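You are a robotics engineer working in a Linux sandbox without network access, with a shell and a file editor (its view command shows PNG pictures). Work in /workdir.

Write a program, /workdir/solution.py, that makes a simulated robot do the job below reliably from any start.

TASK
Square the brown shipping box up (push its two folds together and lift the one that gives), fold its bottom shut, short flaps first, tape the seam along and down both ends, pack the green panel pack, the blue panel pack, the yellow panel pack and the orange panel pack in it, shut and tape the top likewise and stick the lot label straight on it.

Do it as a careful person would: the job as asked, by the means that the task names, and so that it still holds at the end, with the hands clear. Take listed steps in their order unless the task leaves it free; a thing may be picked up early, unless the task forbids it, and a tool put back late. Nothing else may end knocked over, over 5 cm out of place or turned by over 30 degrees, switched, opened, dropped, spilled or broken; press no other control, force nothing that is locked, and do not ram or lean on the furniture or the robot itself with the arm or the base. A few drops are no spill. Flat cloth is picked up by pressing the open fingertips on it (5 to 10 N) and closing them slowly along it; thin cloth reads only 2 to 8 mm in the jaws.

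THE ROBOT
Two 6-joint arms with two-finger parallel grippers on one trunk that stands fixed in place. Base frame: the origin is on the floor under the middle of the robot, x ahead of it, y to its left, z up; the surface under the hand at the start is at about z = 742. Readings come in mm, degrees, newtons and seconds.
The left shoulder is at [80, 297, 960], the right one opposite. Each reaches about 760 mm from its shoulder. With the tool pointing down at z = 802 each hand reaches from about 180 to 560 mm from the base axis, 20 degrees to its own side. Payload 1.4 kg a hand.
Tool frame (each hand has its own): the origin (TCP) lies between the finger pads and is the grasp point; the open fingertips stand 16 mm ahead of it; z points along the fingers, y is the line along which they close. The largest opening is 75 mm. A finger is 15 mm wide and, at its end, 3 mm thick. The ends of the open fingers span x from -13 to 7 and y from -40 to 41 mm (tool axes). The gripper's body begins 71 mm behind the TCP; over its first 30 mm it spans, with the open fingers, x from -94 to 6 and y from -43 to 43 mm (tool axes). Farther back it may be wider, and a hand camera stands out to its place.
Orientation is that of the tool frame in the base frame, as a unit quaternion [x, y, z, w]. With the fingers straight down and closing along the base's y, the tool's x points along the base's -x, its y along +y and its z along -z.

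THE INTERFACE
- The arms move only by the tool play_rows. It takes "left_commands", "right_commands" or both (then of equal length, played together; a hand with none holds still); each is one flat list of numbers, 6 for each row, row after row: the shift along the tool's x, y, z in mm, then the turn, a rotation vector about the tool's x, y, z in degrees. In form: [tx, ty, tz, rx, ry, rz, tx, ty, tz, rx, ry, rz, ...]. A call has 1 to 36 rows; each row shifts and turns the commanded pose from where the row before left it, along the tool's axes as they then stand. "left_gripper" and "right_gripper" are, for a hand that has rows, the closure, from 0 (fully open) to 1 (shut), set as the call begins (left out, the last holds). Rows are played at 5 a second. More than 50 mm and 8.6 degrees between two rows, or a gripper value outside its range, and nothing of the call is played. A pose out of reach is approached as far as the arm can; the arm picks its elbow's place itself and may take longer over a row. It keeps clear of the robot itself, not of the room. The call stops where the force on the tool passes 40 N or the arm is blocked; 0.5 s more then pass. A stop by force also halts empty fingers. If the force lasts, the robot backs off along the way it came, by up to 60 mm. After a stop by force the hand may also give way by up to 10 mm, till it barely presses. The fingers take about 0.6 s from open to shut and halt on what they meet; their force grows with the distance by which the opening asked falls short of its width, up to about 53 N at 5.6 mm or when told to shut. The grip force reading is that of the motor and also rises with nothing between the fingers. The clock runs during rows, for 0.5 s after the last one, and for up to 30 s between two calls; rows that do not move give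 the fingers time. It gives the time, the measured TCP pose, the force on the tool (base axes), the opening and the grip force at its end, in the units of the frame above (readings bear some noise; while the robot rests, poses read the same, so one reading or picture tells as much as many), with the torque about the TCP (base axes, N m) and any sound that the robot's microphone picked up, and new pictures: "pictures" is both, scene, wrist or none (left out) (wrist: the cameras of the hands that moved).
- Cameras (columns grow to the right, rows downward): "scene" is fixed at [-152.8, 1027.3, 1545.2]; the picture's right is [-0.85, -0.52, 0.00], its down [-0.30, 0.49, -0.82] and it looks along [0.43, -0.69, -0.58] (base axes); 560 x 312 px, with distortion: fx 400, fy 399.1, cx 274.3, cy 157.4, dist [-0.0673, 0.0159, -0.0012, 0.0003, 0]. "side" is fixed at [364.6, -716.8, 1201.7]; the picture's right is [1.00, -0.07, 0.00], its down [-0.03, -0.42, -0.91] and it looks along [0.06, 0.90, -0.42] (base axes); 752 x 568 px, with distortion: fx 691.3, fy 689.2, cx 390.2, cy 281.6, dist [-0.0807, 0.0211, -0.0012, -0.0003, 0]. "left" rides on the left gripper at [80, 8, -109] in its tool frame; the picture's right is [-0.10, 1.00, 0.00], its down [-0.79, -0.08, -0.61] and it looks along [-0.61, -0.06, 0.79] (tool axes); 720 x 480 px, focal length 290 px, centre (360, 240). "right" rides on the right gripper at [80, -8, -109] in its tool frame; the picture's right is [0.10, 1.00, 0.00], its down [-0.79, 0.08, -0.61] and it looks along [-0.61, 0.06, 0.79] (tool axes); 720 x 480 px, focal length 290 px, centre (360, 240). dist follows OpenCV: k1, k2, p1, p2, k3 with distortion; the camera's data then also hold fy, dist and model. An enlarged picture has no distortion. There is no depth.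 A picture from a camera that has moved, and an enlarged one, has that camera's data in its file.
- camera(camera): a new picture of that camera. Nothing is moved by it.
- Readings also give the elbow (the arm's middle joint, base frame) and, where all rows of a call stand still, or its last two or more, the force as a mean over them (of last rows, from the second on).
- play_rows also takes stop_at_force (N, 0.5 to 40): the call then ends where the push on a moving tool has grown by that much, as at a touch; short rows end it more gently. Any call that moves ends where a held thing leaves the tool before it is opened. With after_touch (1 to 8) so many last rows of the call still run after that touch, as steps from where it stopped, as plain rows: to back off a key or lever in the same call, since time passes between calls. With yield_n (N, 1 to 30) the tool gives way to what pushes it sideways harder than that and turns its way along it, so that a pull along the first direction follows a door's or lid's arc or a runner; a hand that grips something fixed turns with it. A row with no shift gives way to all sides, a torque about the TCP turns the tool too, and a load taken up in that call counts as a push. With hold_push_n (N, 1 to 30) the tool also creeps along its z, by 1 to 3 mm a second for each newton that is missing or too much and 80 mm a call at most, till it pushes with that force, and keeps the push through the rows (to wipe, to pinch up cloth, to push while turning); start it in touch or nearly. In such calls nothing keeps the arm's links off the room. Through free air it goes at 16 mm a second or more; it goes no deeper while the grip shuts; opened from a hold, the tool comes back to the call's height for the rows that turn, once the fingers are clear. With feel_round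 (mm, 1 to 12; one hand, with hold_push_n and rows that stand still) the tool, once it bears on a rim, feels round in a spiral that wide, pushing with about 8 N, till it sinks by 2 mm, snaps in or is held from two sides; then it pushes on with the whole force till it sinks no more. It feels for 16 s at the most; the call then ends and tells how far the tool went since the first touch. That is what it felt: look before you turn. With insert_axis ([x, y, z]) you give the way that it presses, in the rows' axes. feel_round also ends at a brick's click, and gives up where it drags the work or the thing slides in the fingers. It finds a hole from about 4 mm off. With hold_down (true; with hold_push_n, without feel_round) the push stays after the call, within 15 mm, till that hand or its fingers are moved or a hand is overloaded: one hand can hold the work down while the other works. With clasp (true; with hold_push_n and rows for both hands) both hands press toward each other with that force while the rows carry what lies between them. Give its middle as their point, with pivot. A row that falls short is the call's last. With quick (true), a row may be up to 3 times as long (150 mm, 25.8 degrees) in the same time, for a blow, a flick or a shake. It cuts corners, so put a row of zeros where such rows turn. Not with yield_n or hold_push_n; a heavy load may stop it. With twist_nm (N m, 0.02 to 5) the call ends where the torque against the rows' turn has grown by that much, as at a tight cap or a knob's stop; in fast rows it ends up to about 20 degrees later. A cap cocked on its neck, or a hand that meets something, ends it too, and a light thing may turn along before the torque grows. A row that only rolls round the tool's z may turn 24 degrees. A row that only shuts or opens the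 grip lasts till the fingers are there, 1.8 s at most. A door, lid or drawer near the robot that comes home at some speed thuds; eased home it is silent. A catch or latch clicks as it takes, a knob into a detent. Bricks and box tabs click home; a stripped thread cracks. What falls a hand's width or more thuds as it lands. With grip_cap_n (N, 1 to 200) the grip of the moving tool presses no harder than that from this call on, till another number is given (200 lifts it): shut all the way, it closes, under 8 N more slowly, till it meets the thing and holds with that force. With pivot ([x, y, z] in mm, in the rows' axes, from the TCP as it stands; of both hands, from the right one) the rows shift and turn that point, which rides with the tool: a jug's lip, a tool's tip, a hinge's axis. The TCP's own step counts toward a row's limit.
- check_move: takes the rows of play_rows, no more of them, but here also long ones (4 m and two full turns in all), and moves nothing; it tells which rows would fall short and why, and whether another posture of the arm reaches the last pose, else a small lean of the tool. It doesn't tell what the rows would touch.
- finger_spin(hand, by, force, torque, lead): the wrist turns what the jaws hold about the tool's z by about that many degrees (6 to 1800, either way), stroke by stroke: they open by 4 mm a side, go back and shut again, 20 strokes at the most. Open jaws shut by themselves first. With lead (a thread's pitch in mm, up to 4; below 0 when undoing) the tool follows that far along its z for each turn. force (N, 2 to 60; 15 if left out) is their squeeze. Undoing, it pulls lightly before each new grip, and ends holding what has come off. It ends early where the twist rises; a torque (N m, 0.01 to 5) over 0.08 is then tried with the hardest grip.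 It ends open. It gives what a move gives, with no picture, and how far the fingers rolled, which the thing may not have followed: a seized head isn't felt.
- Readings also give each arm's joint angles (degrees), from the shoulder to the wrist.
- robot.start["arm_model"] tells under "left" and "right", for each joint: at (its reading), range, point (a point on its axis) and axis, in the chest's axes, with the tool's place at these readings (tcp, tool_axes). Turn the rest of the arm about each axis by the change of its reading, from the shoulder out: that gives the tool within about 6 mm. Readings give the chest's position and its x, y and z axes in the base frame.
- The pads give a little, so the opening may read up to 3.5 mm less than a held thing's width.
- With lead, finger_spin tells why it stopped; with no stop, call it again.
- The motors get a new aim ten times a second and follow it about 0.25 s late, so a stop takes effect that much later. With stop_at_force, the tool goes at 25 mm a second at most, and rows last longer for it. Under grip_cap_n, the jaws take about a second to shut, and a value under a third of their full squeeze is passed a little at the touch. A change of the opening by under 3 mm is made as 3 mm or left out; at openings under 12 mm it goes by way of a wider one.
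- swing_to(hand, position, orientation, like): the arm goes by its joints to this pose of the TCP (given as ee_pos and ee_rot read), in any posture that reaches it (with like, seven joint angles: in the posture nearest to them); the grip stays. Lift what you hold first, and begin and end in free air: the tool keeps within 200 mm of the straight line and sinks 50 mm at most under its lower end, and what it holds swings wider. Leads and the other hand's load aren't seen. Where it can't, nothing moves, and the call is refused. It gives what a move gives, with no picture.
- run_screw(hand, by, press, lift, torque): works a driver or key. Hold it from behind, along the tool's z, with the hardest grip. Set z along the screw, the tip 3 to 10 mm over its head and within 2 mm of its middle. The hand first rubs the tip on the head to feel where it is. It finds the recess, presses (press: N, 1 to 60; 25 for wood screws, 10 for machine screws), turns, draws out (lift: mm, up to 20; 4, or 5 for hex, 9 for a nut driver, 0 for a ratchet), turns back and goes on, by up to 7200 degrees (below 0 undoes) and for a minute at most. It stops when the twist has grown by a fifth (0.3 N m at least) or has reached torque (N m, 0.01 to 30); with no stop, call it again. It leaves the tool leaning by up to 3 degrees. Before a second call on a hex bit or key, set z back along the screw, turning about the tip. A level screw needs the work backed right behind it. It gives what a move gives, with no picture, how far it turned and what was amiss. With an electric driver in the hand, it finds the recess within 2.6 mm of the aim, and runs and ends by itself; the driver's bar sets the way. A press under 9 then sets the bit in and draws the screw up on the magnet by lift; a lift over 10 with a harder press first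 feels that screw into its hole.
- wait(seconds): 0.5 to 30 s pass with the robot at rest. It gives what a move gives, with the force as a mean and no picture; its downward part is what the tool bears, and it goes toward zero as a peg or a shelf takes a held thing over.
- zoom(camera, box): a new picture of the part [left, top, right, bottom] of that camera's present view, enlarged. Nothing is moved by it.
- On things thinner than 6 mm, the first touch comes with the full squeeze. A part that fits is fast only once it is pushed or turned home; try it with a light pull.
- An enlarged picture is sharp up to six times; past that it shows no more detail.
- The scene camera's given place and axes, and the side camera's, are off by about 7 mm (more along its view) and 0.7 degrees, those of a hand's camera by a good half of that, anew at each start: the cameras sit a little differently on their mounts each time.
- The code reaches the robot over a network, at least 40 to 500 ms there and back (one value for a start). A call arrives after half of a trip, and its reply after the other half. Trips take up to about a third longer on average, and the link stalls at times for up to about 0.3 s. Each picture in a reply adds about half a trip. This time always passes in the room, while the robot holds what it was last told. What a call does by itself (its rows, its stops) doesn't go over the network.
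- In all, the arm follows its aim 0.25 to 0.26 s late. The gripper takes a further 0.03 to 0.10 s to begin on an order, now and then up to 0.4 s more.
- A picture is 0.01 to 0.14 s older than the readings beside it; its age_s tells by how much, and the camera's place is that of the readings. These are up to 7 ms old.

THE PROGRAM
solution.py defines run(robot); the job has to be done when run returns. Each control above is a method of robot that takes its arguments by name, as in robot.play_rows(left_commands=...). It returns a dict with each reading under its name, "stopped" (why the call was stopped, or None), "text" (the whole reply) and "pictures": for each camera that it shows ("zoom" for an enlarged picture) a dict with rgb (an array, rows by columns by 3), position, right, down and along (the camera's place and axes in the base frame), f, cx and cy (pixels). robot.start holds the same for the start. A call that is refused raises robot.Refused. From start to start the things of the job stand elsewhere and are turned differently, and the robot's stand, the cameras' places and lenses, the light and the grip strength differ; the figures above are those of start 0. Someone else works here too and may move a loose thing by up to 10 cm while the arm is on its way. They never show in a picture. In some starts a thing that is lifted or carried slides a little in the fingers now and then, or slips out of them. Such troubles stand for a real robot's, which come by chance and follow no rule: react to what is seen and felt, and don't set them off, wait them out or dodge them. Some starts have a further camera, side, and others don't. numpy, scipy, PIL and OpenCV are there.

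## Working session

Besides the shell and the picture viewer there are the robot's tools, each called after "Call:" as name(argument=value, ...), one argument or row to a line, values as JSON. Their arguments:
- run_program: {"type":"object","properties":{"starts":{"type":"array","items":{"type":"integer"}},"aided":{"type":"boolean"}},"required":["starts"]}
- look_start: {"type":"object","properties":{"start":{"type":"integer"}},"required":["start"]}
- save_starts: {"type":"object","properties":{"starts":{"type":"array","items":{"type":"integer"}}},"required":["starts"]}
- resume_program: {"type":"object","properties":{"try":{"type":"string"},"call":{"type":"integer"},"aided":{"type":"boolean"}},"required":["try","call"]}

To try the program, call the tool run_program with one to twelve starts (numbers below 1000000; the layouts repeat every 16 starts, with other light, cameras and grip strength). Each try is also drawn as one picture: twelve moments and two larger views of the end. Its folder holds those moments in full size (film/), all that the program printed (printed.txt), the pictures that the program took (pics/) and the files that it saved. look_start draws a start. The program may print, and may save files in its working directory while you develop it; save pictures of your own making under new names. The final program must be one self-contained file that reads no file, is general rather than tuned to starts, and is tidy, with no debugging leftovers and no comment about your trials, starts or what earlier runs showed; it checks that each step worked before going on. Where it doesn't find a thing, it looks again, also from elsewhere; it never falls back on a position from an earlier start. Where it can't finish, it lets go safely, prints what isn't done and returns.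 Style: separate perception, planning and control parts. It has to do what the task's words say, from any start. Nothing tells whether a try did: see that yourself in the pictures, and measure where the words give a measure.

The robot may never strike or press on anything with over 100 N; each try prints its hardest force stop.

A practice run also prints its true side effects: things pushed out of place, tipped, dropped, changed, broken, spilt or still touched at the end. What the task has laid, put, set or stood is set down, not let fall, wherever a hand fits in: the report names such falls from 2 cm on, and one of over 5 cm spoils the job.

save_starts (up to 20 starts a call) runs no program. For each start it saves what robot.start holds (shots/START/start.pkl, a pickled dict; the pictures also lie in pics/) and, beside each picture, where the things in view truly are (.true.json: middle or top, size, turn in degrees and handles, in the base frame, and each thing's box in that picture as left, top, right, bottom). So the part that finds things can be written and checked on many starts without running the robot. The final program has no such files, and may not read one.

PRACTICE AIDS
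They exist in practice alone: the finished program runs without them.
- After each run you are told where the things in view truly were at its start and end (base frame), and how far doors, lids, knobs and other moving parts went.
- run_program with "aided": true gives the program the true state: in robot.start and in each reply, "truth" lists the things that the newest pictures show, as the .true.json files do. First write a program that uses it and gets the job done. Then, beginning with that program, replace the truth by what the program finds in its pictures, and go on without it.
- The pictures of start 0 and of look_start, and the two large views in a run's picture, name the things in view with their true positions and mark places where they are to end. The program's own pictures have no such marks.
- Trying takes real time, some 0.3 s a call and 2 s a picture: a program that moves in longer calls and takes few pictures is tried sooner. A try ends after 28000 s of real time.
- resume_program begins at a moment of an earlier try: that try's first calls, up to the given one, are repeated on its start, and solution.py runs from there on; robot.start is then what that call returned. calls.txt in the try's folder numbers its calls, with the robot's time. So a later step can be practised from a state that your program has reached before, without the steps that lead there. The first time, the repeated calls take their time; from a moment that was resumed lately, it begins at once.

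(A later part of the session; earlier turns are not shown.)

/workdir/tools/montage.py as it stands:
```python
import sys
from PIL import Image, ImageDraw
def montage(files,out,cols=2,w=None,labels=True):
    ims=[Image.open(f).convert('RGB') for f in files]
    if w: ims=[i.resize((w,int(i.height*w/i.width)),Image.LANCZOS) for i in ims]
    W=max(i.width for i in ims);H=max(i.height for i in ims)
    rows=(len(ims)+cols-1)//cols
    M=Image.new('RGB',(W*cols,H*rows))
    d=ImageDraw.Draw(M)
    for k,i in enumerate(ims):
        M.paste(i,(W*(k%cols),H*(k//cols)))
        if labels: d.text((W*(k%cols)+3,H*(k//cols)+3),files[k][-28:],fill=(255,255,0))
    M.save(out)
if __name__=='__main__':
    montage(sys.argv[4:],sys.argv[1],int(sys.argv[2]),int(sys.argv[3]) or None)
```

View /workdir/view/m.png

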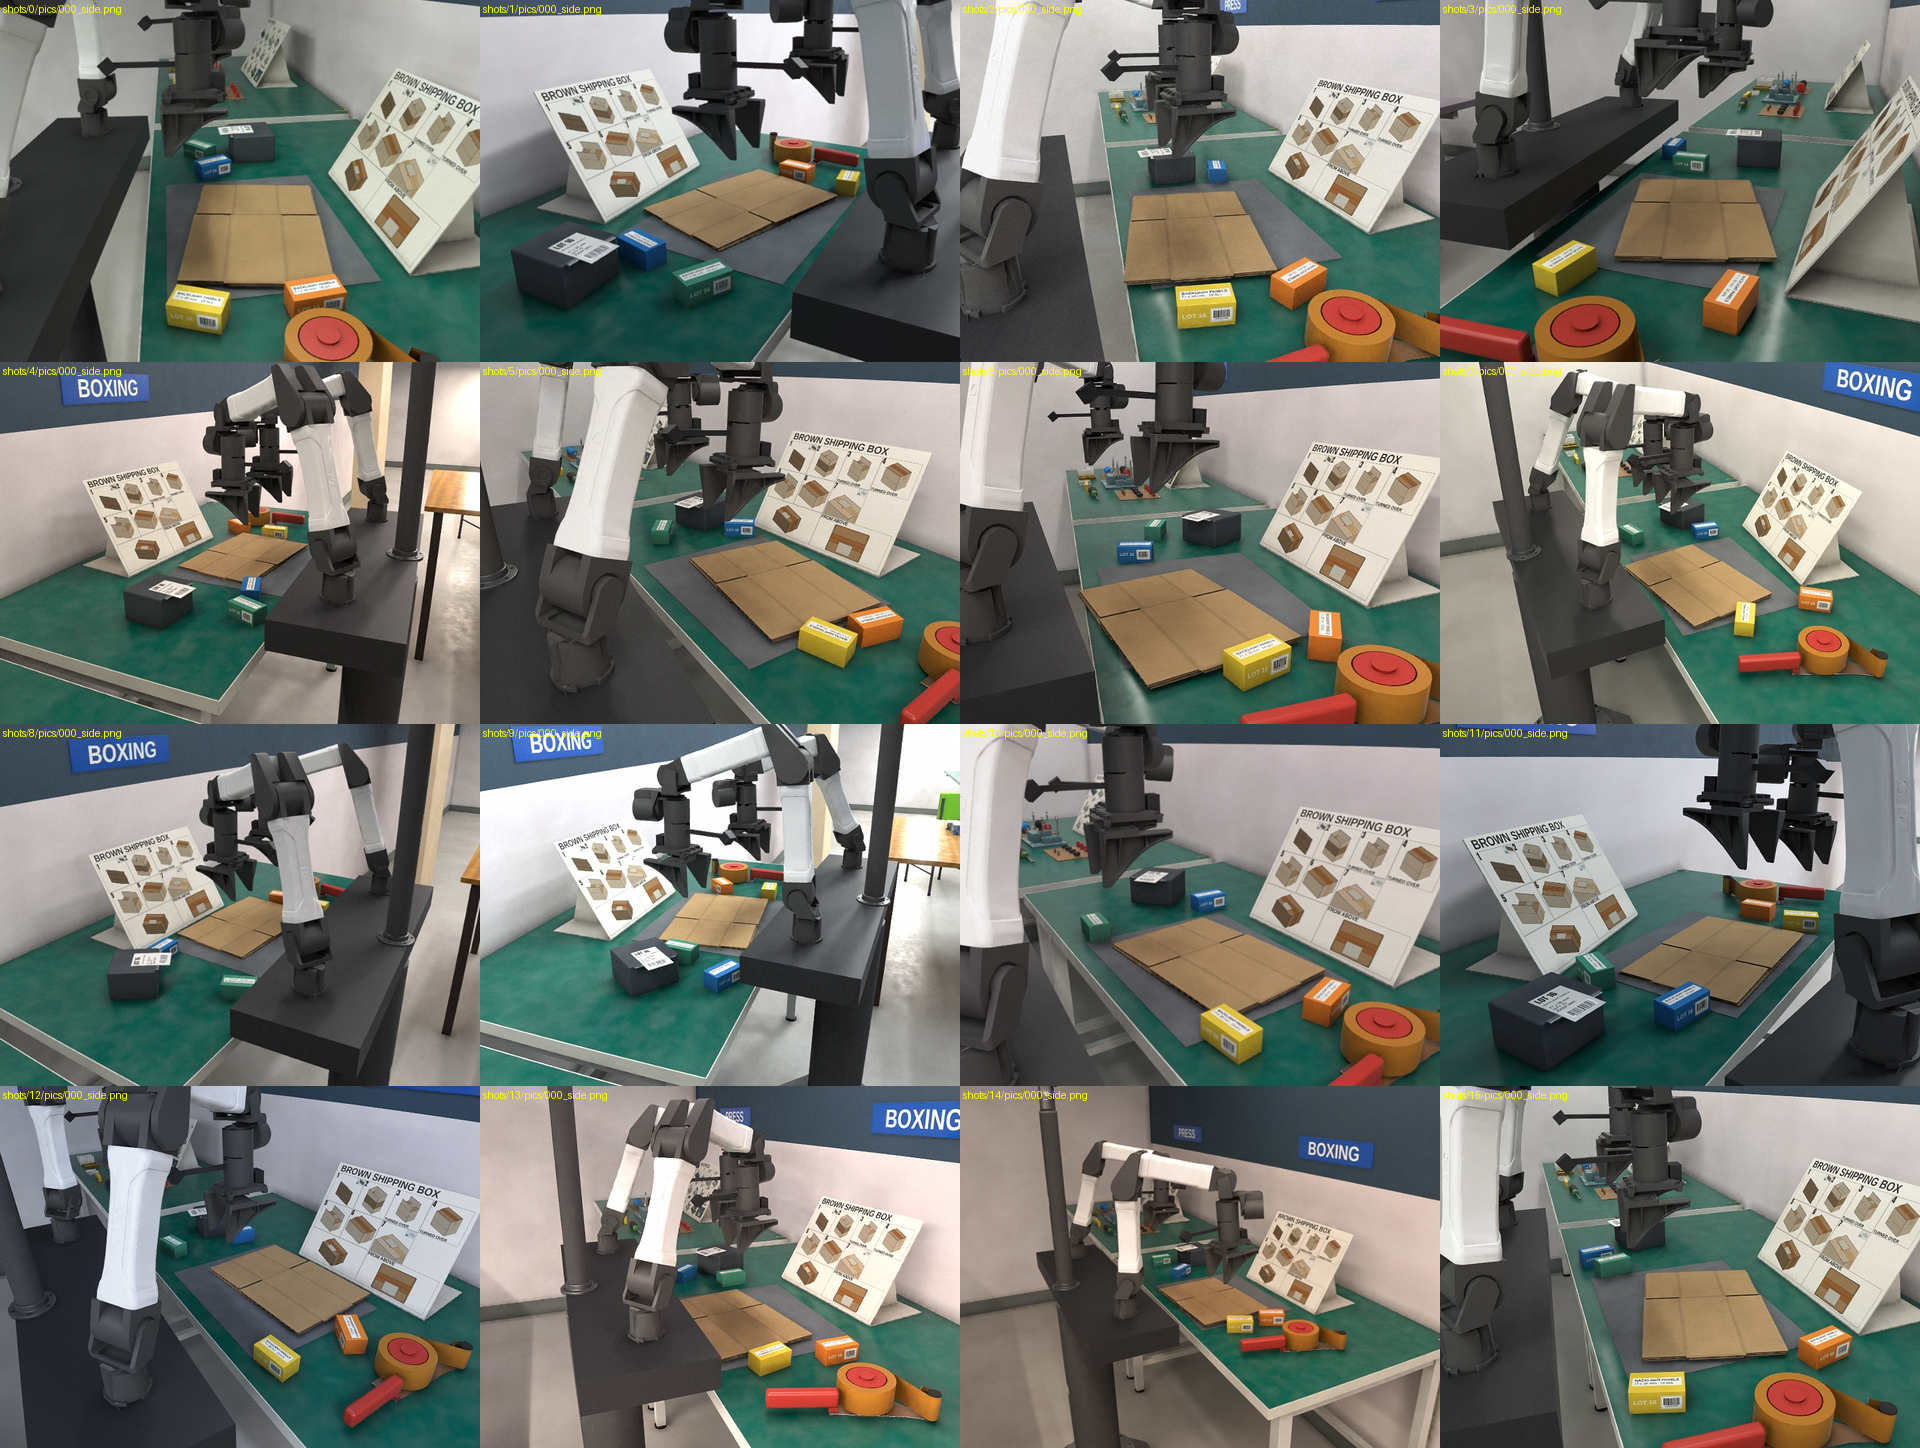

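View /workdir/view/m2.png

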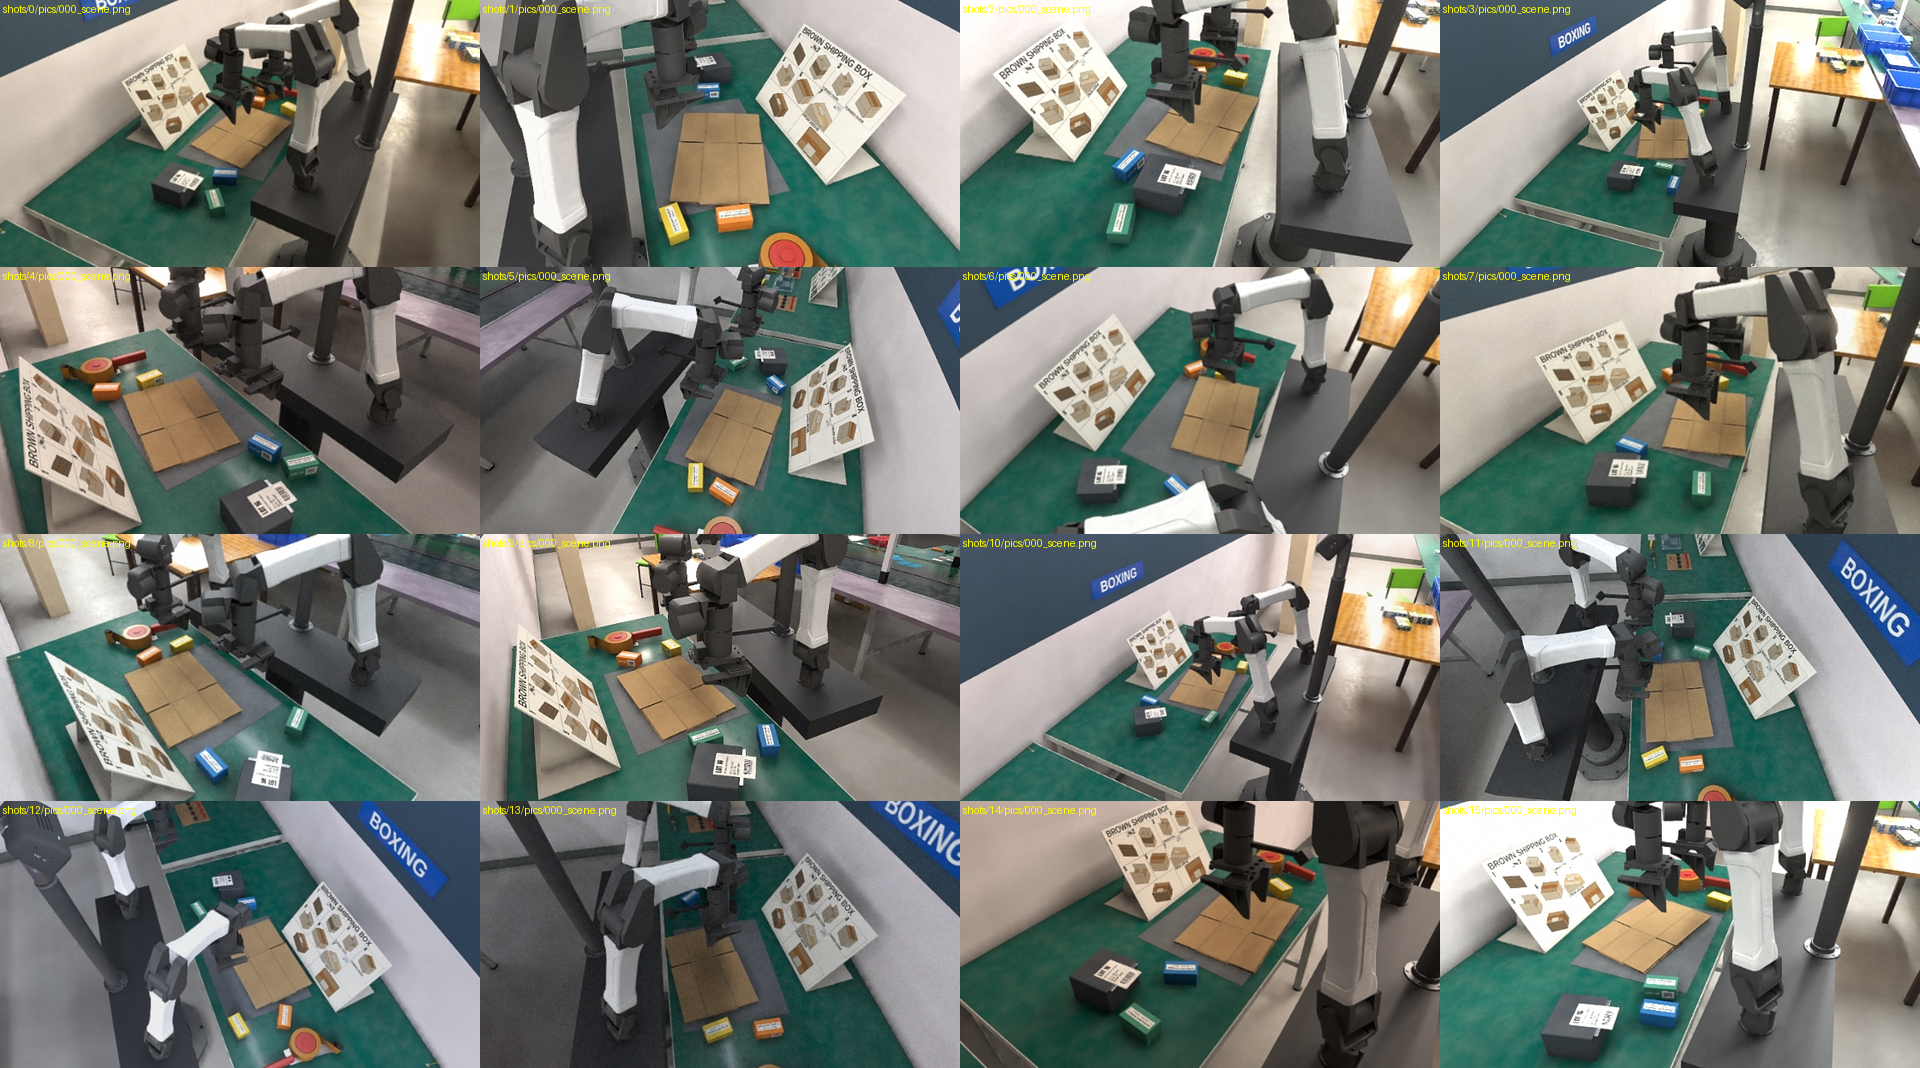

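```bash
cd /workdir; ls runs/002_start0 runs/002_start0/pics; cat runs/002_start0/calls.txt; python3 tools/montage.py view/m.png 3 0 runs/002_start0/pics/00[1-7]*zoom*.png
```

```text
runs/002_start0:
calls.txt
film
film.png
pics
printed.txt
solution.py

runs/002_start0/pics:
000_left.json
000_left.png
000_right.json
000_right.png
000_scene.json
000_scene.png
000_side.json
000_side.png
001_zoom.json
001_zoom.png
002_zoom.json
002_zoom.png
003_zoom.json
003_zoom.png
004_zoom.json
004_zoom.png
005_zoom.json
005_zoom.png
006_zoom.json
006_zoom.png
007_zoom.json
007_zoom.png
008_zoom.json
008_zoom.png
009_zoom.json
009_zoom.png
1 0.1 s zoom
2 0.4 s zoom
3 0.6 s zoom
4 0.8 s zoom
5 1.0 s zoom
6 1.2 s zoom
7 1.5 s zoom
8 1.7 s zoom
9 1.9 s zoom
```

View /workdir/view/m.png

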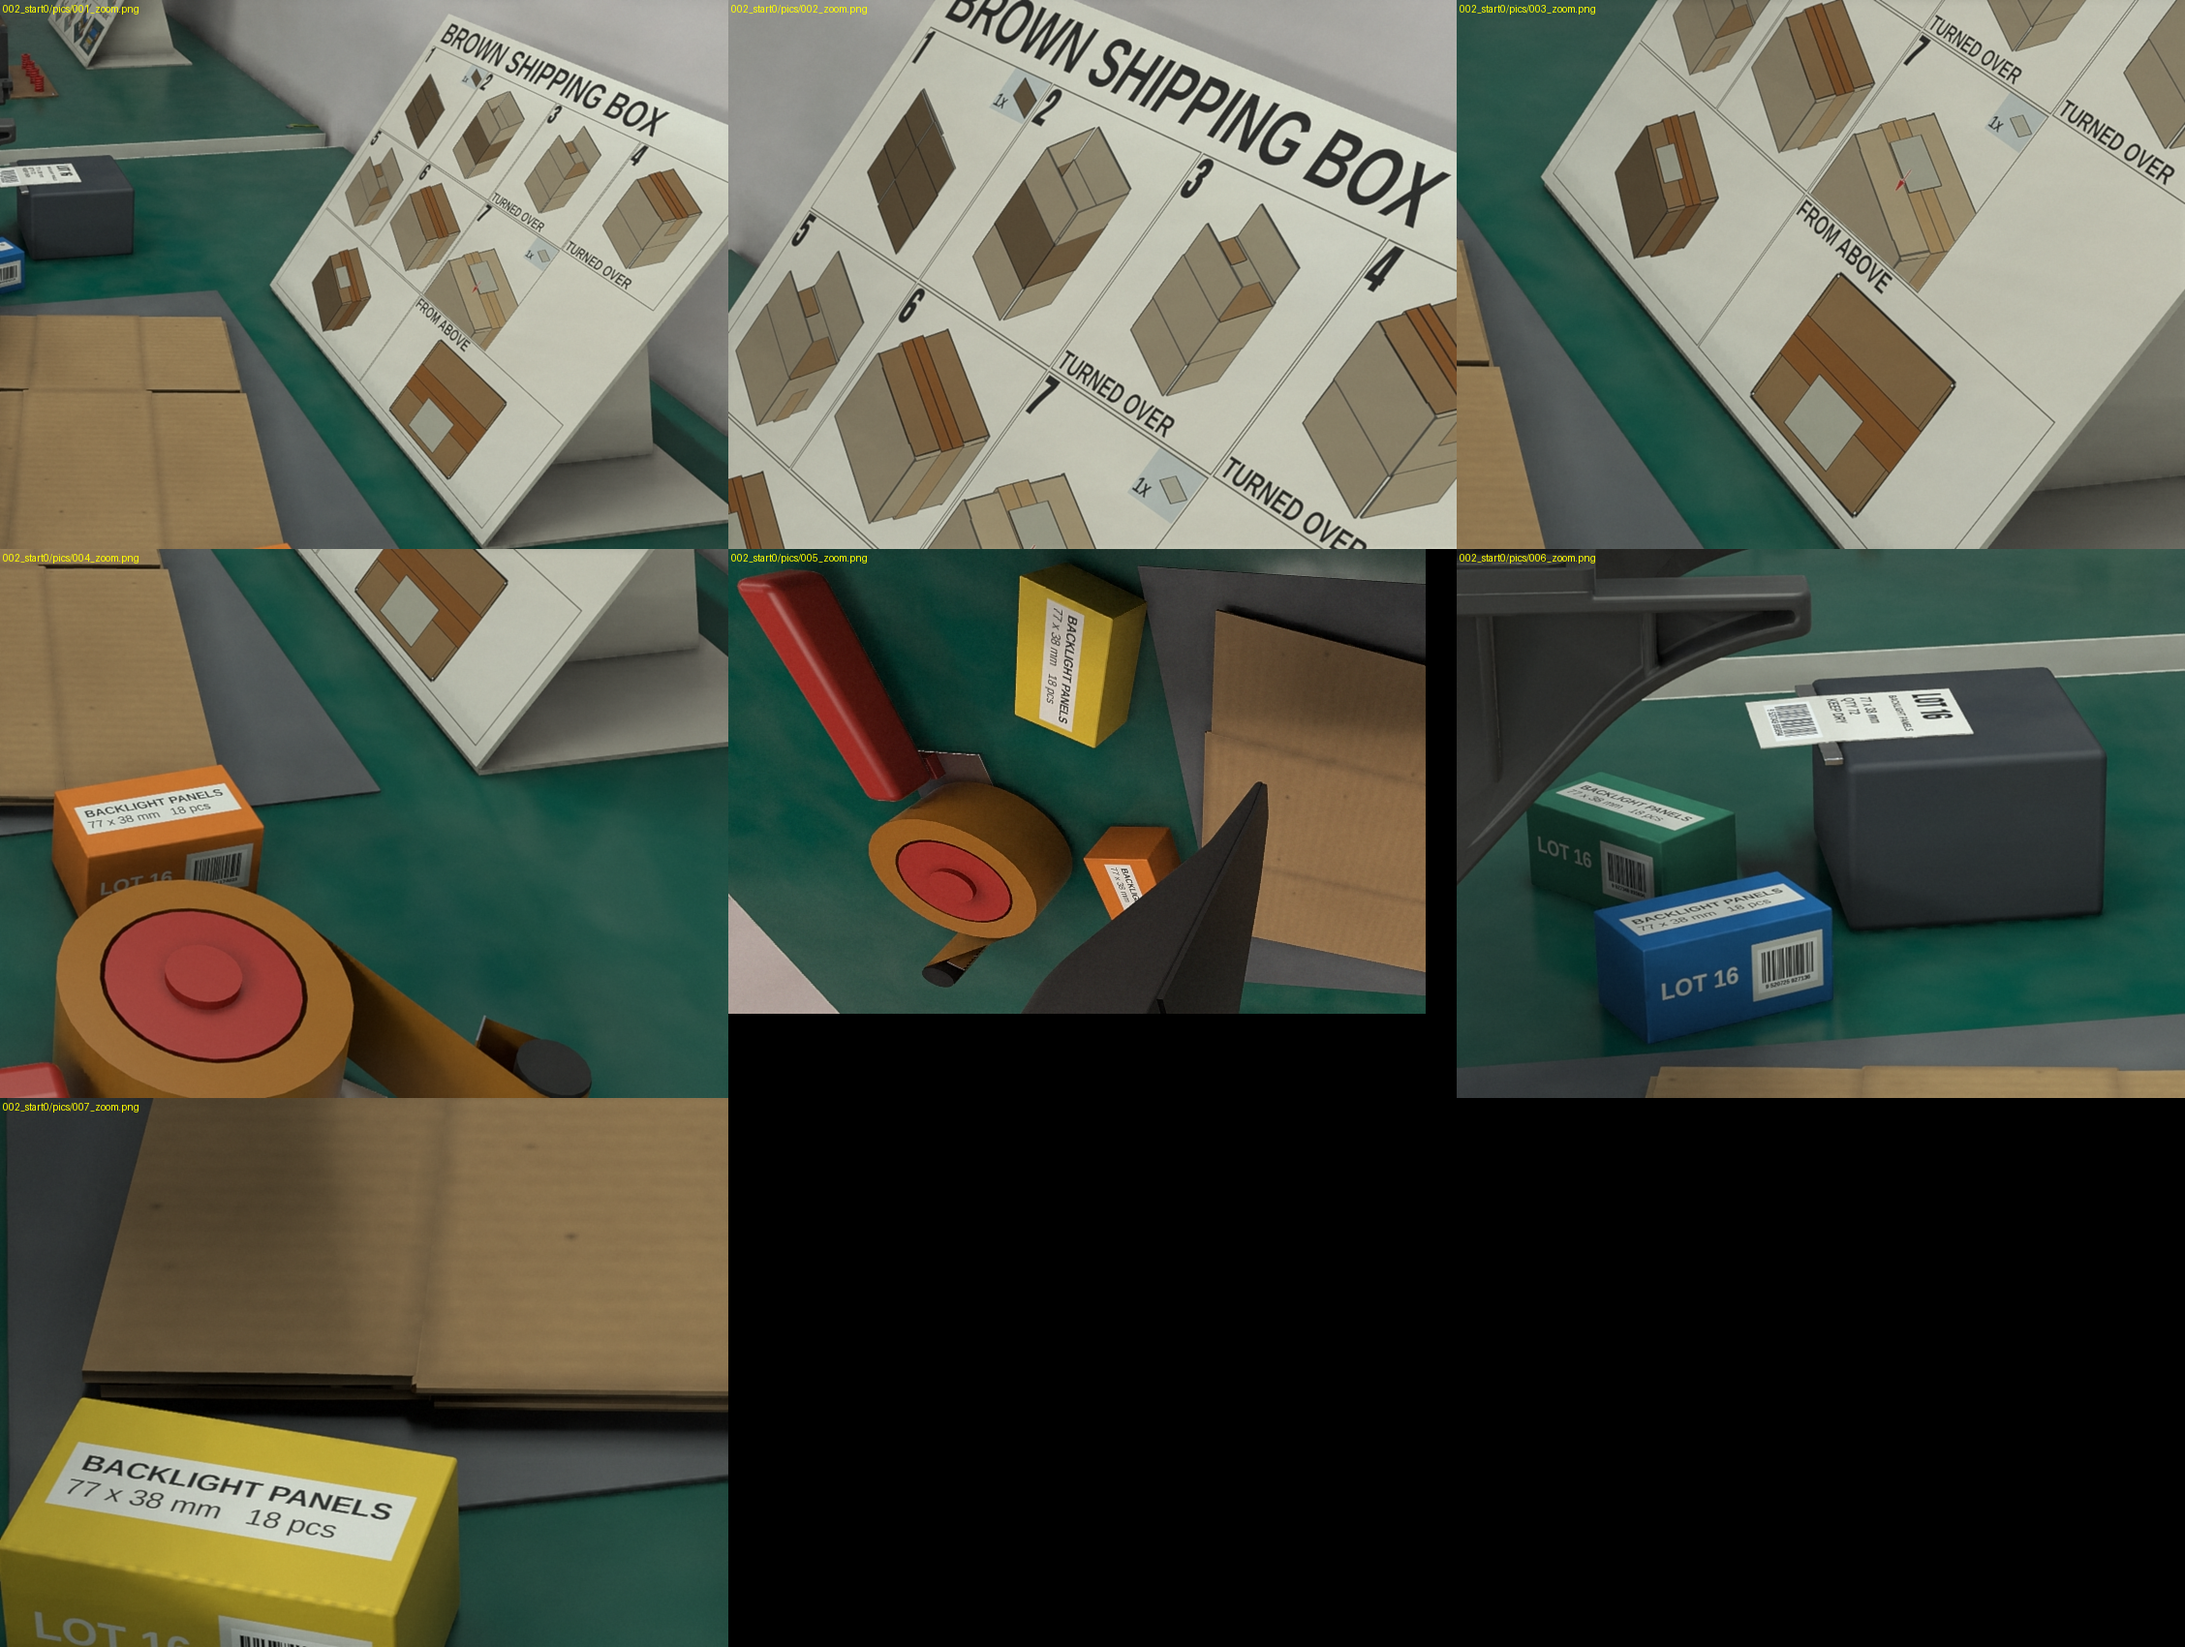

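```bash
cd /workdir; cat > tools/kin.py <<'EOF'
import numpy as np, pickle
from scipy.spatial.transform import Rotation as Rot
s=pickle.load(open('/workdir/shots/0/start.pkl','rb'))
for hand in ('left','right'):
    m=s['arm_model'][hand]
    idx=[0,1,3,4,5,6]
    P=np.array(m['point'])[idx];A=np.array(m['axis'])[idx];q=np.radians(np.array(m['at'])[idx])
    A/=np.linalg.norm(A,axis=1)[:,None]
    # undo to zero readings
    tcp=np.array(m['tcp']);ax=np.array(m['tool_axes'])
    for j in range(5,-1,-1):
        R=Rot.from_rotvec(-A[j]*q[j]).as_matrix()
        for k in range(j+1,6):
            P[k]=P[j]+R@(P[k]-P[j]);A[k]=R@A[k]
        tcp=P[j]+R@(tcp-P[j]);ax=ax@R.T
    np.set_printoptions(precision=3,suppress=True)
    print(hand);print(P);print(A);print(tcp);print(ax)
for i in range(16):
    s=pickle.load(open(f'/workdir/shots/{i}/start.pkl','rb'))
    print(i,s['chest position'],s['left_ee_pos'],s['right_ee_pos'],[ (c,np.round(p['position']),round(p['f']),p['rgb'].shape[:2]) for c,p in s['pictures'].items() if c in('scene','side')], s['pictures']['left']['f'],s['pictures']['left']['rgb'].shape)
EOF
python3 tools/kin.py
cat > solution.py <<'EOF'
import time
def run(robot):
    t=time.time()
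    def show(r,full=False):
        print(round(time.time()-t,1),r['time'],r['stopped'],r['right_ee_pos'],r['right_ee_rot'],r['right_force'],r['right_joint angles'],r['right_width'])
        if full: print(r['text'],list(r.keys()))
    for k in range(3): show(robot.play_rows(right_commands=[0]*6),k==0)
    show(robot.play_rows(right_commands=[0,-40,0,0,0,0]*5))
    show(robot.play_rows(right_commands=[0]*6))
    show(robot.play_rows(right_commands=[0]*6*5))
    show(robot.play_rows(right_commands=[-40,0,0,0,0,0]*3))
    for k in range(4): show(robot.play_rows(right_commands=[0,0,-3,0,0,0]))
    for k in range(4): show(robot.play_rows(right_commands=[0,0,3,0,0,0]))
    print(robot.check_move(right_commands=[-400,0,0,0,0,0])['text'])
    show(robot.play_rows(right_commands=[0,40,0,0,0,0]*5,right_gripper=1))
    show(robot.play_rows(right_commands=[0,0,40,0,0,0]*4))
    show(robot.play_rows(right_commands=[0,0,4,0,0,0]*15,stop_at_force=8),True)
    show(robot.play_rows(right_commands=[0]*6*3))
    for k in range(5): show(robot.play_rows(right_commands=[0,0,3,0,0,0]))
    show(robot.play_rows(right_commands=[0,0,-15,0,0,0]*2))
    r=robot.play_rows(right_commands=[0,0,-40,0,0,0]*4,right_gripper=0,pictures='both');show(r)
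    print(r['pictures'].keys())
    r=robot.swing_to(hand='right',position=[400,-350,1000],orientation=[0,1,0,0]);show(r,True)
    r=robot.camera(camera='right');print(r.keys(),r['text'])
    print(time.time()-t)
EOF
```

```text
left
[[ 60.    300.    -40.9  ]
 [ 79.958 299.973   0.   ]
 [ 79.99  300.015 263.995]
 [ 19.941 299.951 509.045]
 [-19.499 299.997 583.135]
 [ 20.01  264.77  583.115]]
[[ 0.  0. -1.]
 [-0.  1.  0.]
 [-0.  1.  0.]
 [-0.  1.  0.]
 [-1. -0.  0.]
 [-0.  1.  0.]]
[ 63.998 133.8   583.053]
[[ 1.  0. -0.]
 [ 0. -0.  1.]
 [ 0. -1. -0.]]
right
[[  60.    -300.     -40.9  ]
 [  80.032 -299.958   -0.   ]
 [  80.012 -299.957  263.978]
 [  19.938 -299.959  508.929]
 [ -19.528 -299.995  583.019]
 [  19.9   -264.787  583.056]]
[[ 0.  0.  1.]
 [ 0.  1.  0.]
 [ 0.  1.  0.]
 [ 0.  1.  0.]
 [ 1. -0.  0.]
 [ 0.  1. -0.]]
[  63.949 -133.767  583.098]
[[ 1. -0.  0.]
 [ 0. -0. -1.]
 [ 0.  1. -0.]]
0 [-0.1, -0.1, 959.9] [299.3, 255.6, 996.0] [271.5, -19.9, 954.3] [('scene', array([-153., 1027., 1545.]), 400, (312, 560)), ('side', array([ 365., -717., 1202.]), 691, (568, 752))] 290.4 (480, 720, 3)
1 [0.1, -0.2, 960.0] [329.2, 218.9, 954.1] [264.7, -68.1, 1000.6] [('scene', array([ 234., -601., 1418.]), 363, (312, 560)), ('side', array([  21.,  850., 1152.]), 722, (568, 752))] 290.4 (480, 720, 3)
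2 [-0.0, -0.1, 959.9] [372.7, 225.4, 954.4] [320.1, -91.5, 954.3] [('scene', array([ 258.,  823., 1368.]), 371, (312, 560)), ('side', array([ 148., -719., 1135.]), 632, (568, 752))] 290.4 (480, 720, 3)
3 [0.0, 0.0, 960.0] [326.1, 74.7, 955.5] [315.8, -237.1, 1009.3] [('scene', array([ -64., 1330., 1757.]), 400, (312, 560)), ('side', array([ 560., -928., 1116.]), 722, (568, 752))] 290.4 (480, 720, 3)
4 [0.1, 0.1, 959.9] [314.3, 108.8, 955.0] [307.0, -132.0, 954.8] [('scene', array([ 769.,  607., 1422.]), 399, (312, 560)), ('side', array([ -86., 1117., 1248.]), 722, (568, 752))] 290.4 (480, 720, 3)
5 [-0.1, -0.1, 960.0] [345.8, 243.9, 954.1] [325.2, -79.4, 954.5] [('scene', array([ 627., -550., 1506.]), 280, (312, 560)), ('side', array([  38., -701., 1172.]), 642, (568, 752))] 290.4 (480, 720, 3)
6 [0.0, -0.1, 959.9] [331.1, 518.7, 954.7] [304.1, -138.0, 988.1] [('scene', array([ 167.,  570., 1663.]), 360, (312, 560)), ('side', array([ 111., -803., 1093.]), 699, (568, 752))] 290.4 (480, 720, 3)
7 [0.1, 0.2, 960.1] [322.8, 83.1, 956.0] [293.3, -159.3, 994.8] [('scene', array([ 210.,  711., 1354.]), 359, (312, 560)), ('side', array([ -146., -1142.,  1422.]), 722, (568, 752))] 290.4 (480, 720, 3)
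8 [-0.0, -0.2, 960.2] [317.7, 106.3, 954.3] [344.2, -192.8, 954.1] [('scene', array([ 776.,  517., 1439.]), 352, (312, 560)), ('side', array([-200., 1043., 1353.]), 722, (568, 752))] 290.4 (480, 720, 3)
9 [0.1, -0.0, 960.1] [311.4, 336.0, 955.7] [272.6, -9.3, 954.6] [('scene', array([ 575.,  835., 1362.]), 361, (312, 560)), ('side', array([-148., 1203., 1293.]), 722, (568, 752))] 290.4 (480, 720, 3)
10 [-0.1, 0.1, 960.1] [345.0, 195.5, 954.4] [267.9, -46.7, 978.6] [('scene', array([-191., 1325., 1787.]), 400, (312, 560)), ('side', array([  78., -699., 1155.]), 722, (568, 752))] 290.4 (480, 720, 3)
11 [0.1, 0.1, 959.9] [298.2, 150.2, 1003.8] [314.6, -109.5, 954.4] [('scene', array([ 492., -509., 1626.]), 280, (312, 560)), ('side', array([ -37.,  737., 1136.]), 722, (568, 752))] 290.4 (480, 720, 3)
12 [-0.2, 0.3, 959.9] [241.5, 486.7, 1019.5] [317.8, -99.8, 975.3] [('scene', array([ 200., -636., 1966.]), 383, (312, 560)), ('side', array([  19., -701., 1267.]), 580, (568, 752))] 290.4 (480, 720, 3)
13 [0.1, -0.1, 960.0] [380.1, 205.2, 953.8] [321.7, -86.1, 953.2] [('scene', array([ 272., -572., 1564.]), 303, (312, 560)), ('side', array([  -72., -1090.,  1255.]), 722, (568, 752))] 290.4 (480, 720, 3)
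14 [-0.1, -0.0, 959.9] [306.4, 132.9, 991.7] [266.4, -455.3, 995.9] [('scene', array([  87.,  700., 1362.]), 400, (312, 560)), ('side', array([ -297., -1457.,  1420.]), 722, (568, 752))] 290.4 (480, 720, 3)
15 [0.1, -0.2, 960.1] [303.6, 140.5, 998.6] [303.1, -138.6, 954.9] [('scene', array([  51.,  767., 1356.]), 400, (312, 560)), ('side', array([ 192., -826., 1189.]), 681, (568, 752))] 290.4 (480, 720, 3)
```

Call:
run_program(
  starts=[0],
)

```text
start 0: the program ran to its end; ended at 31 s after 29 calls; force stops 0; side effects: none; picture: runs/003_start0/film.png
truly, at the start (base frame, mm): brown shipping box middle [430.0, 105.0, 744.0], turned -94.0 degrees; green panel pack middle [298.0, 418.0, 760.0], turned -43.0 degrees; brown shipping box inside top [385.0, 108.0, 820.0], turned -94.0 degrees; blue panel pack middle [335.0, 299.0, 760.0], turned 27.0 degrees; yellow panel pack middle [322.0, -218.0, 761.0], turned -16.0 degrees; orange panel pack middle [494.0, -202.0, 760.0], turned 10.0 degrees; lot label middle [397.0, 425.0, 815.0], turned -84.0 degrees; brown shipping box back bottom flap middle [330.0, -38.0, 753.0], turned to 0.0 degrees (shut 90.0, open 0.0); brown shipping box right bottom flap middle [331.0, -73.0, 746.0], turned to -0.0 degrees (shut 90.0, open 0.0); brown shipping box back wall middle [418.0, -45.0, 753.0], turned to 178.0 degrees (shut 90.0, open 0.0); brown shipping box right wall middle [415.0, -80.0, 746.0], turned to 2.0 degrees (shut 90.0, open 0.0); brown shipping box front bottom flap middle [341.0, 112.0, 744.0], turned to 0.0 degrees (shut 90.0, open 0.0); brown shipping box left bottom flap middle [348.0, 147.0, 750.0], turned to 0.0 degrees (shut 90.0, open 0.0); brown shipping box left wall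 middle [433.0, 140.0, 750.0], turned to 2.0 degrees (shut 90.0, open 0.0); brown shipping box back top flap middle [507.0, -52.0, 753.0], turned to 0.0 degrees (shut 90.0, open 0.0); label feeder middle [434.0, 429.0, 777.0], turned -84.0 degrees
truly, at the end (base frame, mm): brown shipping box middle [430.0, 105.0, 744.0], turned -95.0 degrees; green panel pack middle [298.0, 418.0, 760.0], turned -43.0 degrees; brown shipping box inside top [386.0, 108.0, 821.0], turned -95.0 degrees; blue panel pack middle [335.0, 299.0, 760.0], turned 27.0 degrees; yellow panel pack middle [322.0, -218.0, 761.0], turned -16.0 degrees; orange panel pack middle [494.0, -202.0, 760.0], turned 10.0 degrees; lot label middle [397.0, 425.0, 815.0], turned -84.0 degrees; red tape gun middle [452.0, -332.0, 769.0], turned 6.0 degrees; brown shipping box left bottom flap middle [348.0, 147.0, 750.0], turned to 0.0 degrees (shut 90.0, open 0.0); brown shipping box front bottom flap middle [341.0, 112.0, 744.0], turned to -0.0 degrees (shut 90.0, open 0.0); brown shipping box left wall middle [433.0, 140.0, 750.0], turned to 2.0 degrees (shut 90.0, open 0.0); label feeder middle [434.0, 429.0, 777.0], turned -84.0 degrees; brown shipping box left top flap middle [517.0, 133.0, 750.0], turned to 0.0 degrees (shut 90.0, open 0.0); brown shipping box front top flap middle [519.0, 98.0, 744.0], turned to -0.0 degrees (shut 90.0, open 0.0); brown shipping box right wall middle [415.0, -80.0, 746.0], turned to 2.0 degrees (shut 90.0, open 0.0); brown shipping box right top flap middle [500.0, -86.0, 746.0], turned to 0.0 degrees (shut 90.0, open 0.0)
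truly, parts that move: brown shipping box back bottom flap turns from 90 (shut) to 0 (open) degrees: 0 at the start, 0 to 0 on the way, 0 at the end; brown shipping box right bottom flap turns from 90 (shut) to 0 (open) degrees: -0 at the start, -0 to -0 on the way, 0 at the end; brown shipping box back wall turns from 90 (shut) to 0 (open) degrees: 178 at the start, 178 to 178 on the way, 178 at the end; brown shipping box right wall turns from 90 (shut) to 0 (open) degrees: 2 at the start, 2 to 2 on the way, 2 at the end; brown shipping box front bottom flap turns from 90 (shut) to 0 (open) degrees: 0 at the start, 0 to 0 on the way, -0 at the end; brown shipping box left bottom flap turns from 90 (shut) to 0 (open) degrees: 0 at the start, 0 to 0 on the way, 0 at the end; brown shipping box left wall turns from 90 (shut) to 0 (open) degrees: 2 at the start, 2 to 2 on the way, 2 at the end; brown shipping box back top flap turns from 90 (shut) to 0 (open) degrees: 0 at the start, 0 to 0 on the way, 0 at the end
', 'right_force', 'right_moment', 'right_width', 'right_grasp_force', 'right_joint angles', 'right_elbow', "right joints allow a turn about the tool's z of", 'chest position', 'chest axes', 'stopped in row 12 (right hand)', 'pictures']
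17.9 22.5 None [390.9, -27.3, 772.1] [-0.002, 1.0, 0.006, 0.002] [0.5, 0.0, 0.1] [35.9, 53.4, 0.0, 74.9, 51.1, 89.6, 35.7] 0.0
19.2 23.4 None [391.2, -27.5, 770.8] [-0.002, 1.0, 0.006, 0.003] [-0.4, -0.2, 2.3] [35.9, 53.5, 0.0, 75.1, 50.8, 89.6, 35.7] 0.0
20.6 24.2 None [391.2, -27.5, 770.4] [-0.002, 1.0, 0.006, 0.003] [0.5, -1.3, 2.5] [35.8, 53.5, 0.0, 75.1, 50.7, 89.6, 35.6] 0.0
22.0 25.1 None [391.2, -27.4, 770.1] [-0.002, 1.0, 0.006, 0.003] [-0.6, -1.0, 3.3] [35.8, 53.6, 0.0, 75.1, 50.6, 89.6, 35.7] 0.0
23.2 25.9 None [391.1, -27.3, 769.9] [-0.002, 1.0, 0.006, 0.003] [-0.7, -0.2, 3.0] [35.8, 53.6, 0.0, 75.2, 50.6, 89.6, 35.7] 0.0
24.2 26.8 None [391.3, -27.4, 769.6] [-0.002, 1.0, 0.006, 0.003] [0.0, -1.4, 4.6] [35.9, 53.6, 0.0, 75.2, 50.6, 89.6, 35.7] 0.0
25.6 27.8 None [387.6, -29.9, 777.2] [-0.002, 1.0, 0.002, -0.003] [1.1, 1.3, -0.7] [35.9, 52.7, 0.0, 75.1, 52.4, 89.6, 35.6] 0.0
27.9 29.3 None [386.8, -30.6, 941.4] [-0.001, 1.0, 0.006, 0.002] [0.6, 0.2, -1.2] [35.9, 44.9, 0.0, 50.9, 83.7, 89.6, 35.8] 74.8
dict_keys(['scene', 'right'])
29.3 30.8 None [401.9, -351.5, 998.4] [0.002, 1.0, 0.0, 0.001] [-2.3, 0.0, -0.9] [-7.6, 27.2, 0.0, 66.5, 86.2, 90.0, -7.4] 74.8
time: 30.8
left_ee_pos: [299.3, 255.4, 996.0]
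left_ee_rot: [0.0, 1.0, 0.005, -0.009]
left_force: [0.0, 1.1, 0.9]
left_moment: [0.02, 0.02, -0.04]
left_width: 75.0
left_grasp_force: 0.0
left_joint angles: [9.2, 4.2, 0.0, 96.9, 80.0, 90.4, 9.2]
left_elbow: [98.9, 294.1, 1222.8]
right_ee_pos: [401.9, -351.5, 998.4]
right_ee_rot: [0.002, 1.0, 0.0, 0.001]
right_force: [-2.3, 0.0, -0.9]
right_moment: [0.0, -0.05, -0.04]
right_width: 74.8
right_grasp_force: 0.1
right_joint angles: [-7.6, 27.2, 0.0, 66.5, 86.2, 90.0, -7.4]
right_elbow: [199.1, -319.2, 1195.0]
chest position: [-0.1, -0.2, 959.9]
chest axes: [[1.0, -0.0001, 0.0], [0.0001, 1.0, 0.0], [0.0, 0.0, 1.0]] ['stopped', 'text', 'time', 'left_ee_pos', 'left_ee_rot', 'left_force', 'left_moment', 'left_width', 'left_grasp_force', 'left_joint angles', 'left_elbow', 'right_ee_pos', 'right_ee_rot', 'right_force', 'right_moment', 'right_width', 'right_grasp_force', 'right_joint angles', 'right_elbow', 'chest position', 'chest axes', 'pictures']
dict_keys(['stopped', 'text', 'taken', 'pictures']) taken
29.977449655532837
```

```bash
cd /workdir; cut -c1-330 runs/003_start0/printed.txt | grep -v '^left_\|^chest' | head -70
```

```text
0.6 0.8 None [271.4, -19.7, 954.3] [-0.001, 1.0, 0.003, -0.002] [0.3, 0.4, 0.6] [47.5, 23.8, 0.0, 81.5, 74.5, 89.7, 47.4] 75.0
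time: 0.8
right_ee_pos: [271.4, -19.7, 954.3]
right_ee_rot: [-0.001, 1.0, 0.003, -0.002]
right_force: [0.3, 0.4, 0.6]
right_mean force: [-0.06, 0.02, 0.21]
right_moment: [-0.01, 0.0, 0.02]
right_width: 75.0
right_grasp_force: 0.1
right_joint angles: [47.5, 23.8, 0.0, 81.5, 74.5, 89.7, 47.4]
right_elbow: [145.1, -206.9, 1202.0]
right joints allow a turn about the tool's z of: [70.0, -170.0]
1.1 1.7 None [271.4, -19.7, 954.3] [-0.001, 1.0, 0.003, -0.002] [-0.4, 0.0, -0.3] [47.5, 23.8, 0.0, 81.5, 74.5, 89.7, 47.4] 75.0
2.0 2.5 None [271.4, -19.7, 954.3] [-0.001, 1.0, 0.003, -0.002] [1.0, 0.1, 0.4] [47.5, 23.8, 0.0, 81.5, 74.5, 89.7, 47.4] 75.0
3.2 4.2 None [269.9, -219.8, 952.9] [-0.001, 1.0, 0.001, -0.003] [2.0, 0.5, 0.5] [17.5, -0.5, 0.0, 111.4, 69.6, 89.8, 17.4] 75.0
3.7 5.0 None [269.8, -219.8, 952.8] [0.0, 1.0, 0.0, -0.004] [0.7, 0.3, 0.0] [17.5, -0.5, 0.0, 111.3, 69.6, 89.8, 17.4] 75.0
4.8 6.7 None [269.8, -219.8, 952.8] [0.0, 1.0, 0.0, -0.004] [0.7, 1.2, -0.7] [17.5, -0.5, 0.0, 111.3, 69.6, 89.8, 17.4] 75.0
5.7 8.0 None [387.2, -218.0, 949.9] [-0.002, 1.0, 0.002, 0.001] [-3.2, -1.1, -0.8] [12.4, 24.0, 0.0, 82.2, 73.6, 89.8, 12.3] 75.0
6.3 8.8 None [388.8, -217.8, 954.3] [-0.001, 1.0, 0.002, 0.001] [-2.5, -0.7, -1.6] [12.4, 24.4, 0.0, 80.7, 74.8, 89.8, 12.2] 75.0
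6.8 9.7 None [390.0, -218.3, 957.8] [-0.001, 1.0, 0.002, 0.002] [-1.1, -0.8, -0.3] [12.3, 24.6, 0.0, 79.6, 75.6, 89.8, 12.1] 75.0
7.3 10.5 None [391.1, -218.4, 961.4] [-0.001, 1.0, 0.002, 0.002] [-1.6, -0.4, -1.1] [12.2, 24.8, 0.0, 78.5, 76.5, 89.8, 12.1] 75.0
8.2 11.3 None [390.4, -219.1, 964.5] [-0.001, 1.0, 0.002, 0.001] [-0.6, 0.4, -0.8] [12.1, 24.8, 0.0, 77.8, 77.3, 89.8, 12.0] 75.0
8.9 12.2 None [391.3, -219.4, 964.1] [-0.001, 1.0, 0.002, 0.002] [-1.3, 0.4, 0.5] [12.1, 24.8, 0.0, 77.9, 77.1, 89.8, 12.0] 75.0
9.6 13.0 None [390.9, -219.3, 960.8] [-0.001, 1.0, 0.002, 0.001] [0.1, 0.3, 0.0] [12.1, 24.8, 0.0, 78.7, 76.5, 89.8, 12.0] 75.0
10.4 13.9 None [390.6, -219.3, 957.0] [-0.001, 1.0, 0.001, -0.001] [-0.8, -0.5, 1.2] [12.1, 24.8, 0.0, 79.5, 75.7, 89.8, 12.0] 75.0
11.1 14.7 None [391.3, -218.9, 955.5] [-0.001, 1.0, 0.002, 0.002] [0.8, 0.2, -0.2] [12.1, 24.9, 0.0, 79.7, 75.2, 89.8, 12.0] 75.0
right hand would fall short: row 1 (row 1: joint 4 at its end (1 is at the shoulder); short by 322.0 mm and 0.0 degrees; no clear posture reaches the last pose from here)
12.8 16.6 None [393.4, -25.3, 953.5] [-0.001, 1.0, 0.017, 0.017] [-4.1, -2.9, -1.9] [35.9, 45.6, 0.0, 46.7, 85.1, 89.6, 35.8] 0.0
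13.8 18.0 None [389.4, -27.7, 793.9] [-0.001, 1.0, 0.006, 0.002] [-0.2, -0.5, 1.6] [36.0, 50.9, 0.0, 74.4, 54.1, 89.5, 35.8] 0.0
16.9 21.2 stopped in row 12 (right hand): the force on the tool changed by as much as was asked; the commanded pose now lies on the row's line, as far along as the tool got [389.9, -27.3, 772.8] [-0.002, 1.0, 0.004, 0.0] [0.0, 0.2, 0.4] [35.9, 53.4, 0.0, 74.7, 51.5, 89.6, 35.7] 0.0
time: 21.2
right_ee_pos: [389.9, -27.3, 772.8]
right_ee_rot: [-0.002, 1.0, 0.004, 0.0]
right_force: [0.0, 0.2, 0.4]
right_moment: [0.0, 0.05, 0.01]
right_width: 0.0
right_grasp_force: 37.3
right_joint angles: [35.9, 53.4, 0.0, 74.7, 51.5, 89.6, 35.7]
right_elbow: [247.9, -164.3, 1117.1]
right joints allow a turn about the tool's z of: [80.0, -160.0]
stopped in row 12 (right hand): the force on the tool changed by as much as was asked; the commanded pose now lies on the row's line, as far along as the tool got ['stopped', 'text', 'time', 'left_ee_pos', 'left_ee_rot', 'left_force', 'left_moment', 'left_width', 'left_grasp_force', 'left_joint angles', 'left_elbow', 'right_ee_p
17.9 22.5 None [390.9, -27.3, 772.1] [-0.002, 1.0, 0.006, 0.002] [0.5, 0.0, 0.1] [35.9, 53.4, 0.0, 74.9, 51.1, 89.6, 35.7] 0.0
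19.2 23.4 None [391.2, -27.5, 770.8] [-0.002, 1.0, 0.006, 0.003] [-0.4, -0.2, 2.3] [35.9, 53.5, 0.0, 75.1, 50.8, 89.6, 35.7] 0.0
20.6 24.2 None [391.2, -27.5, 770.4] [-0.002, 1.0, 0.006, 0.003] [0.5, -1.3, 2.5] [35.8, 53.5, 0.0, 75.1, 50.7, 89.6, 35.6] 0.0
22.0 25.1 None [391.2, -27.4, 770.1] [-0.002, 1.0, 0.006, 0.003] [-0.6, -1.0, 3.3] [35.8, 53.6, 0.0, 75.1, 50.6, 89.6, 35.7] 0.0
23.2 25.9 None [391.1, -27.3, 769.9] [-0.002, 1.0, 0.006, 0.003] [-0.7, -0.2, 3.0] [35.8, 53.6, 0.0, 75.2, 50.6, 89.6, 35.7] 0.0
24.2 26.8 None [391.3, -27.4, 769.6] [-0.002, 1.0, 0.006, 0.003] [0.0, -1.4, 4.6] [35.9, 53.6, 0.0, 75.2, 50.6, 89.6, 35.7] 0.0
25.6 27.8 None [387.6, -29.9, 777.2] [-0.002, 1.0, 0.002, -0.003] [1.1, 1.3, -0.7] [35.9, 52.7, 0.0, 75.1, 52.4, 89.6, 35.6] 0.0
27.9 29.3 None [386.8, -30.6, 941.4] [-0.001, 1.0, 0.006, 0.002] [0.6, 0.2, -1.2] [35.9, 44.9, 0.0, 50.9, 83.7, 89.6, 35.8] 74.8
dict_keys(['scene', 'right'])
29.3 30.8 None [401.9, -351.5, 998.4] [0.002, 1.0, 0.0, 0.001] [-2.3, 0.0, -0.9] [-7.6, 27.2, 0.0, 66.5, 86.2, 90.0, -7.4] 74.8
time: 30.8
right_ee_pos: [401.9, -351.5, 998.4]
right_ee_rot: [0.002, 1.0, 0.0, 0.001]
right_force: [-2.3, 0.0, -0.9]
right_moment: [0.0, -0.05, -0.04]
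right_width: 74.8
right_grasp_force: 0.1
right_joint angles: [-7.6, 27.2, 0.0, 66.5, 86.2, 90.0, -7.4]
right_elbow: [199.1, -319.2, 1195.0]
dict_keys(['stopped', 'text', 'taken', 'pictures']) taken
29.977449655532837
```

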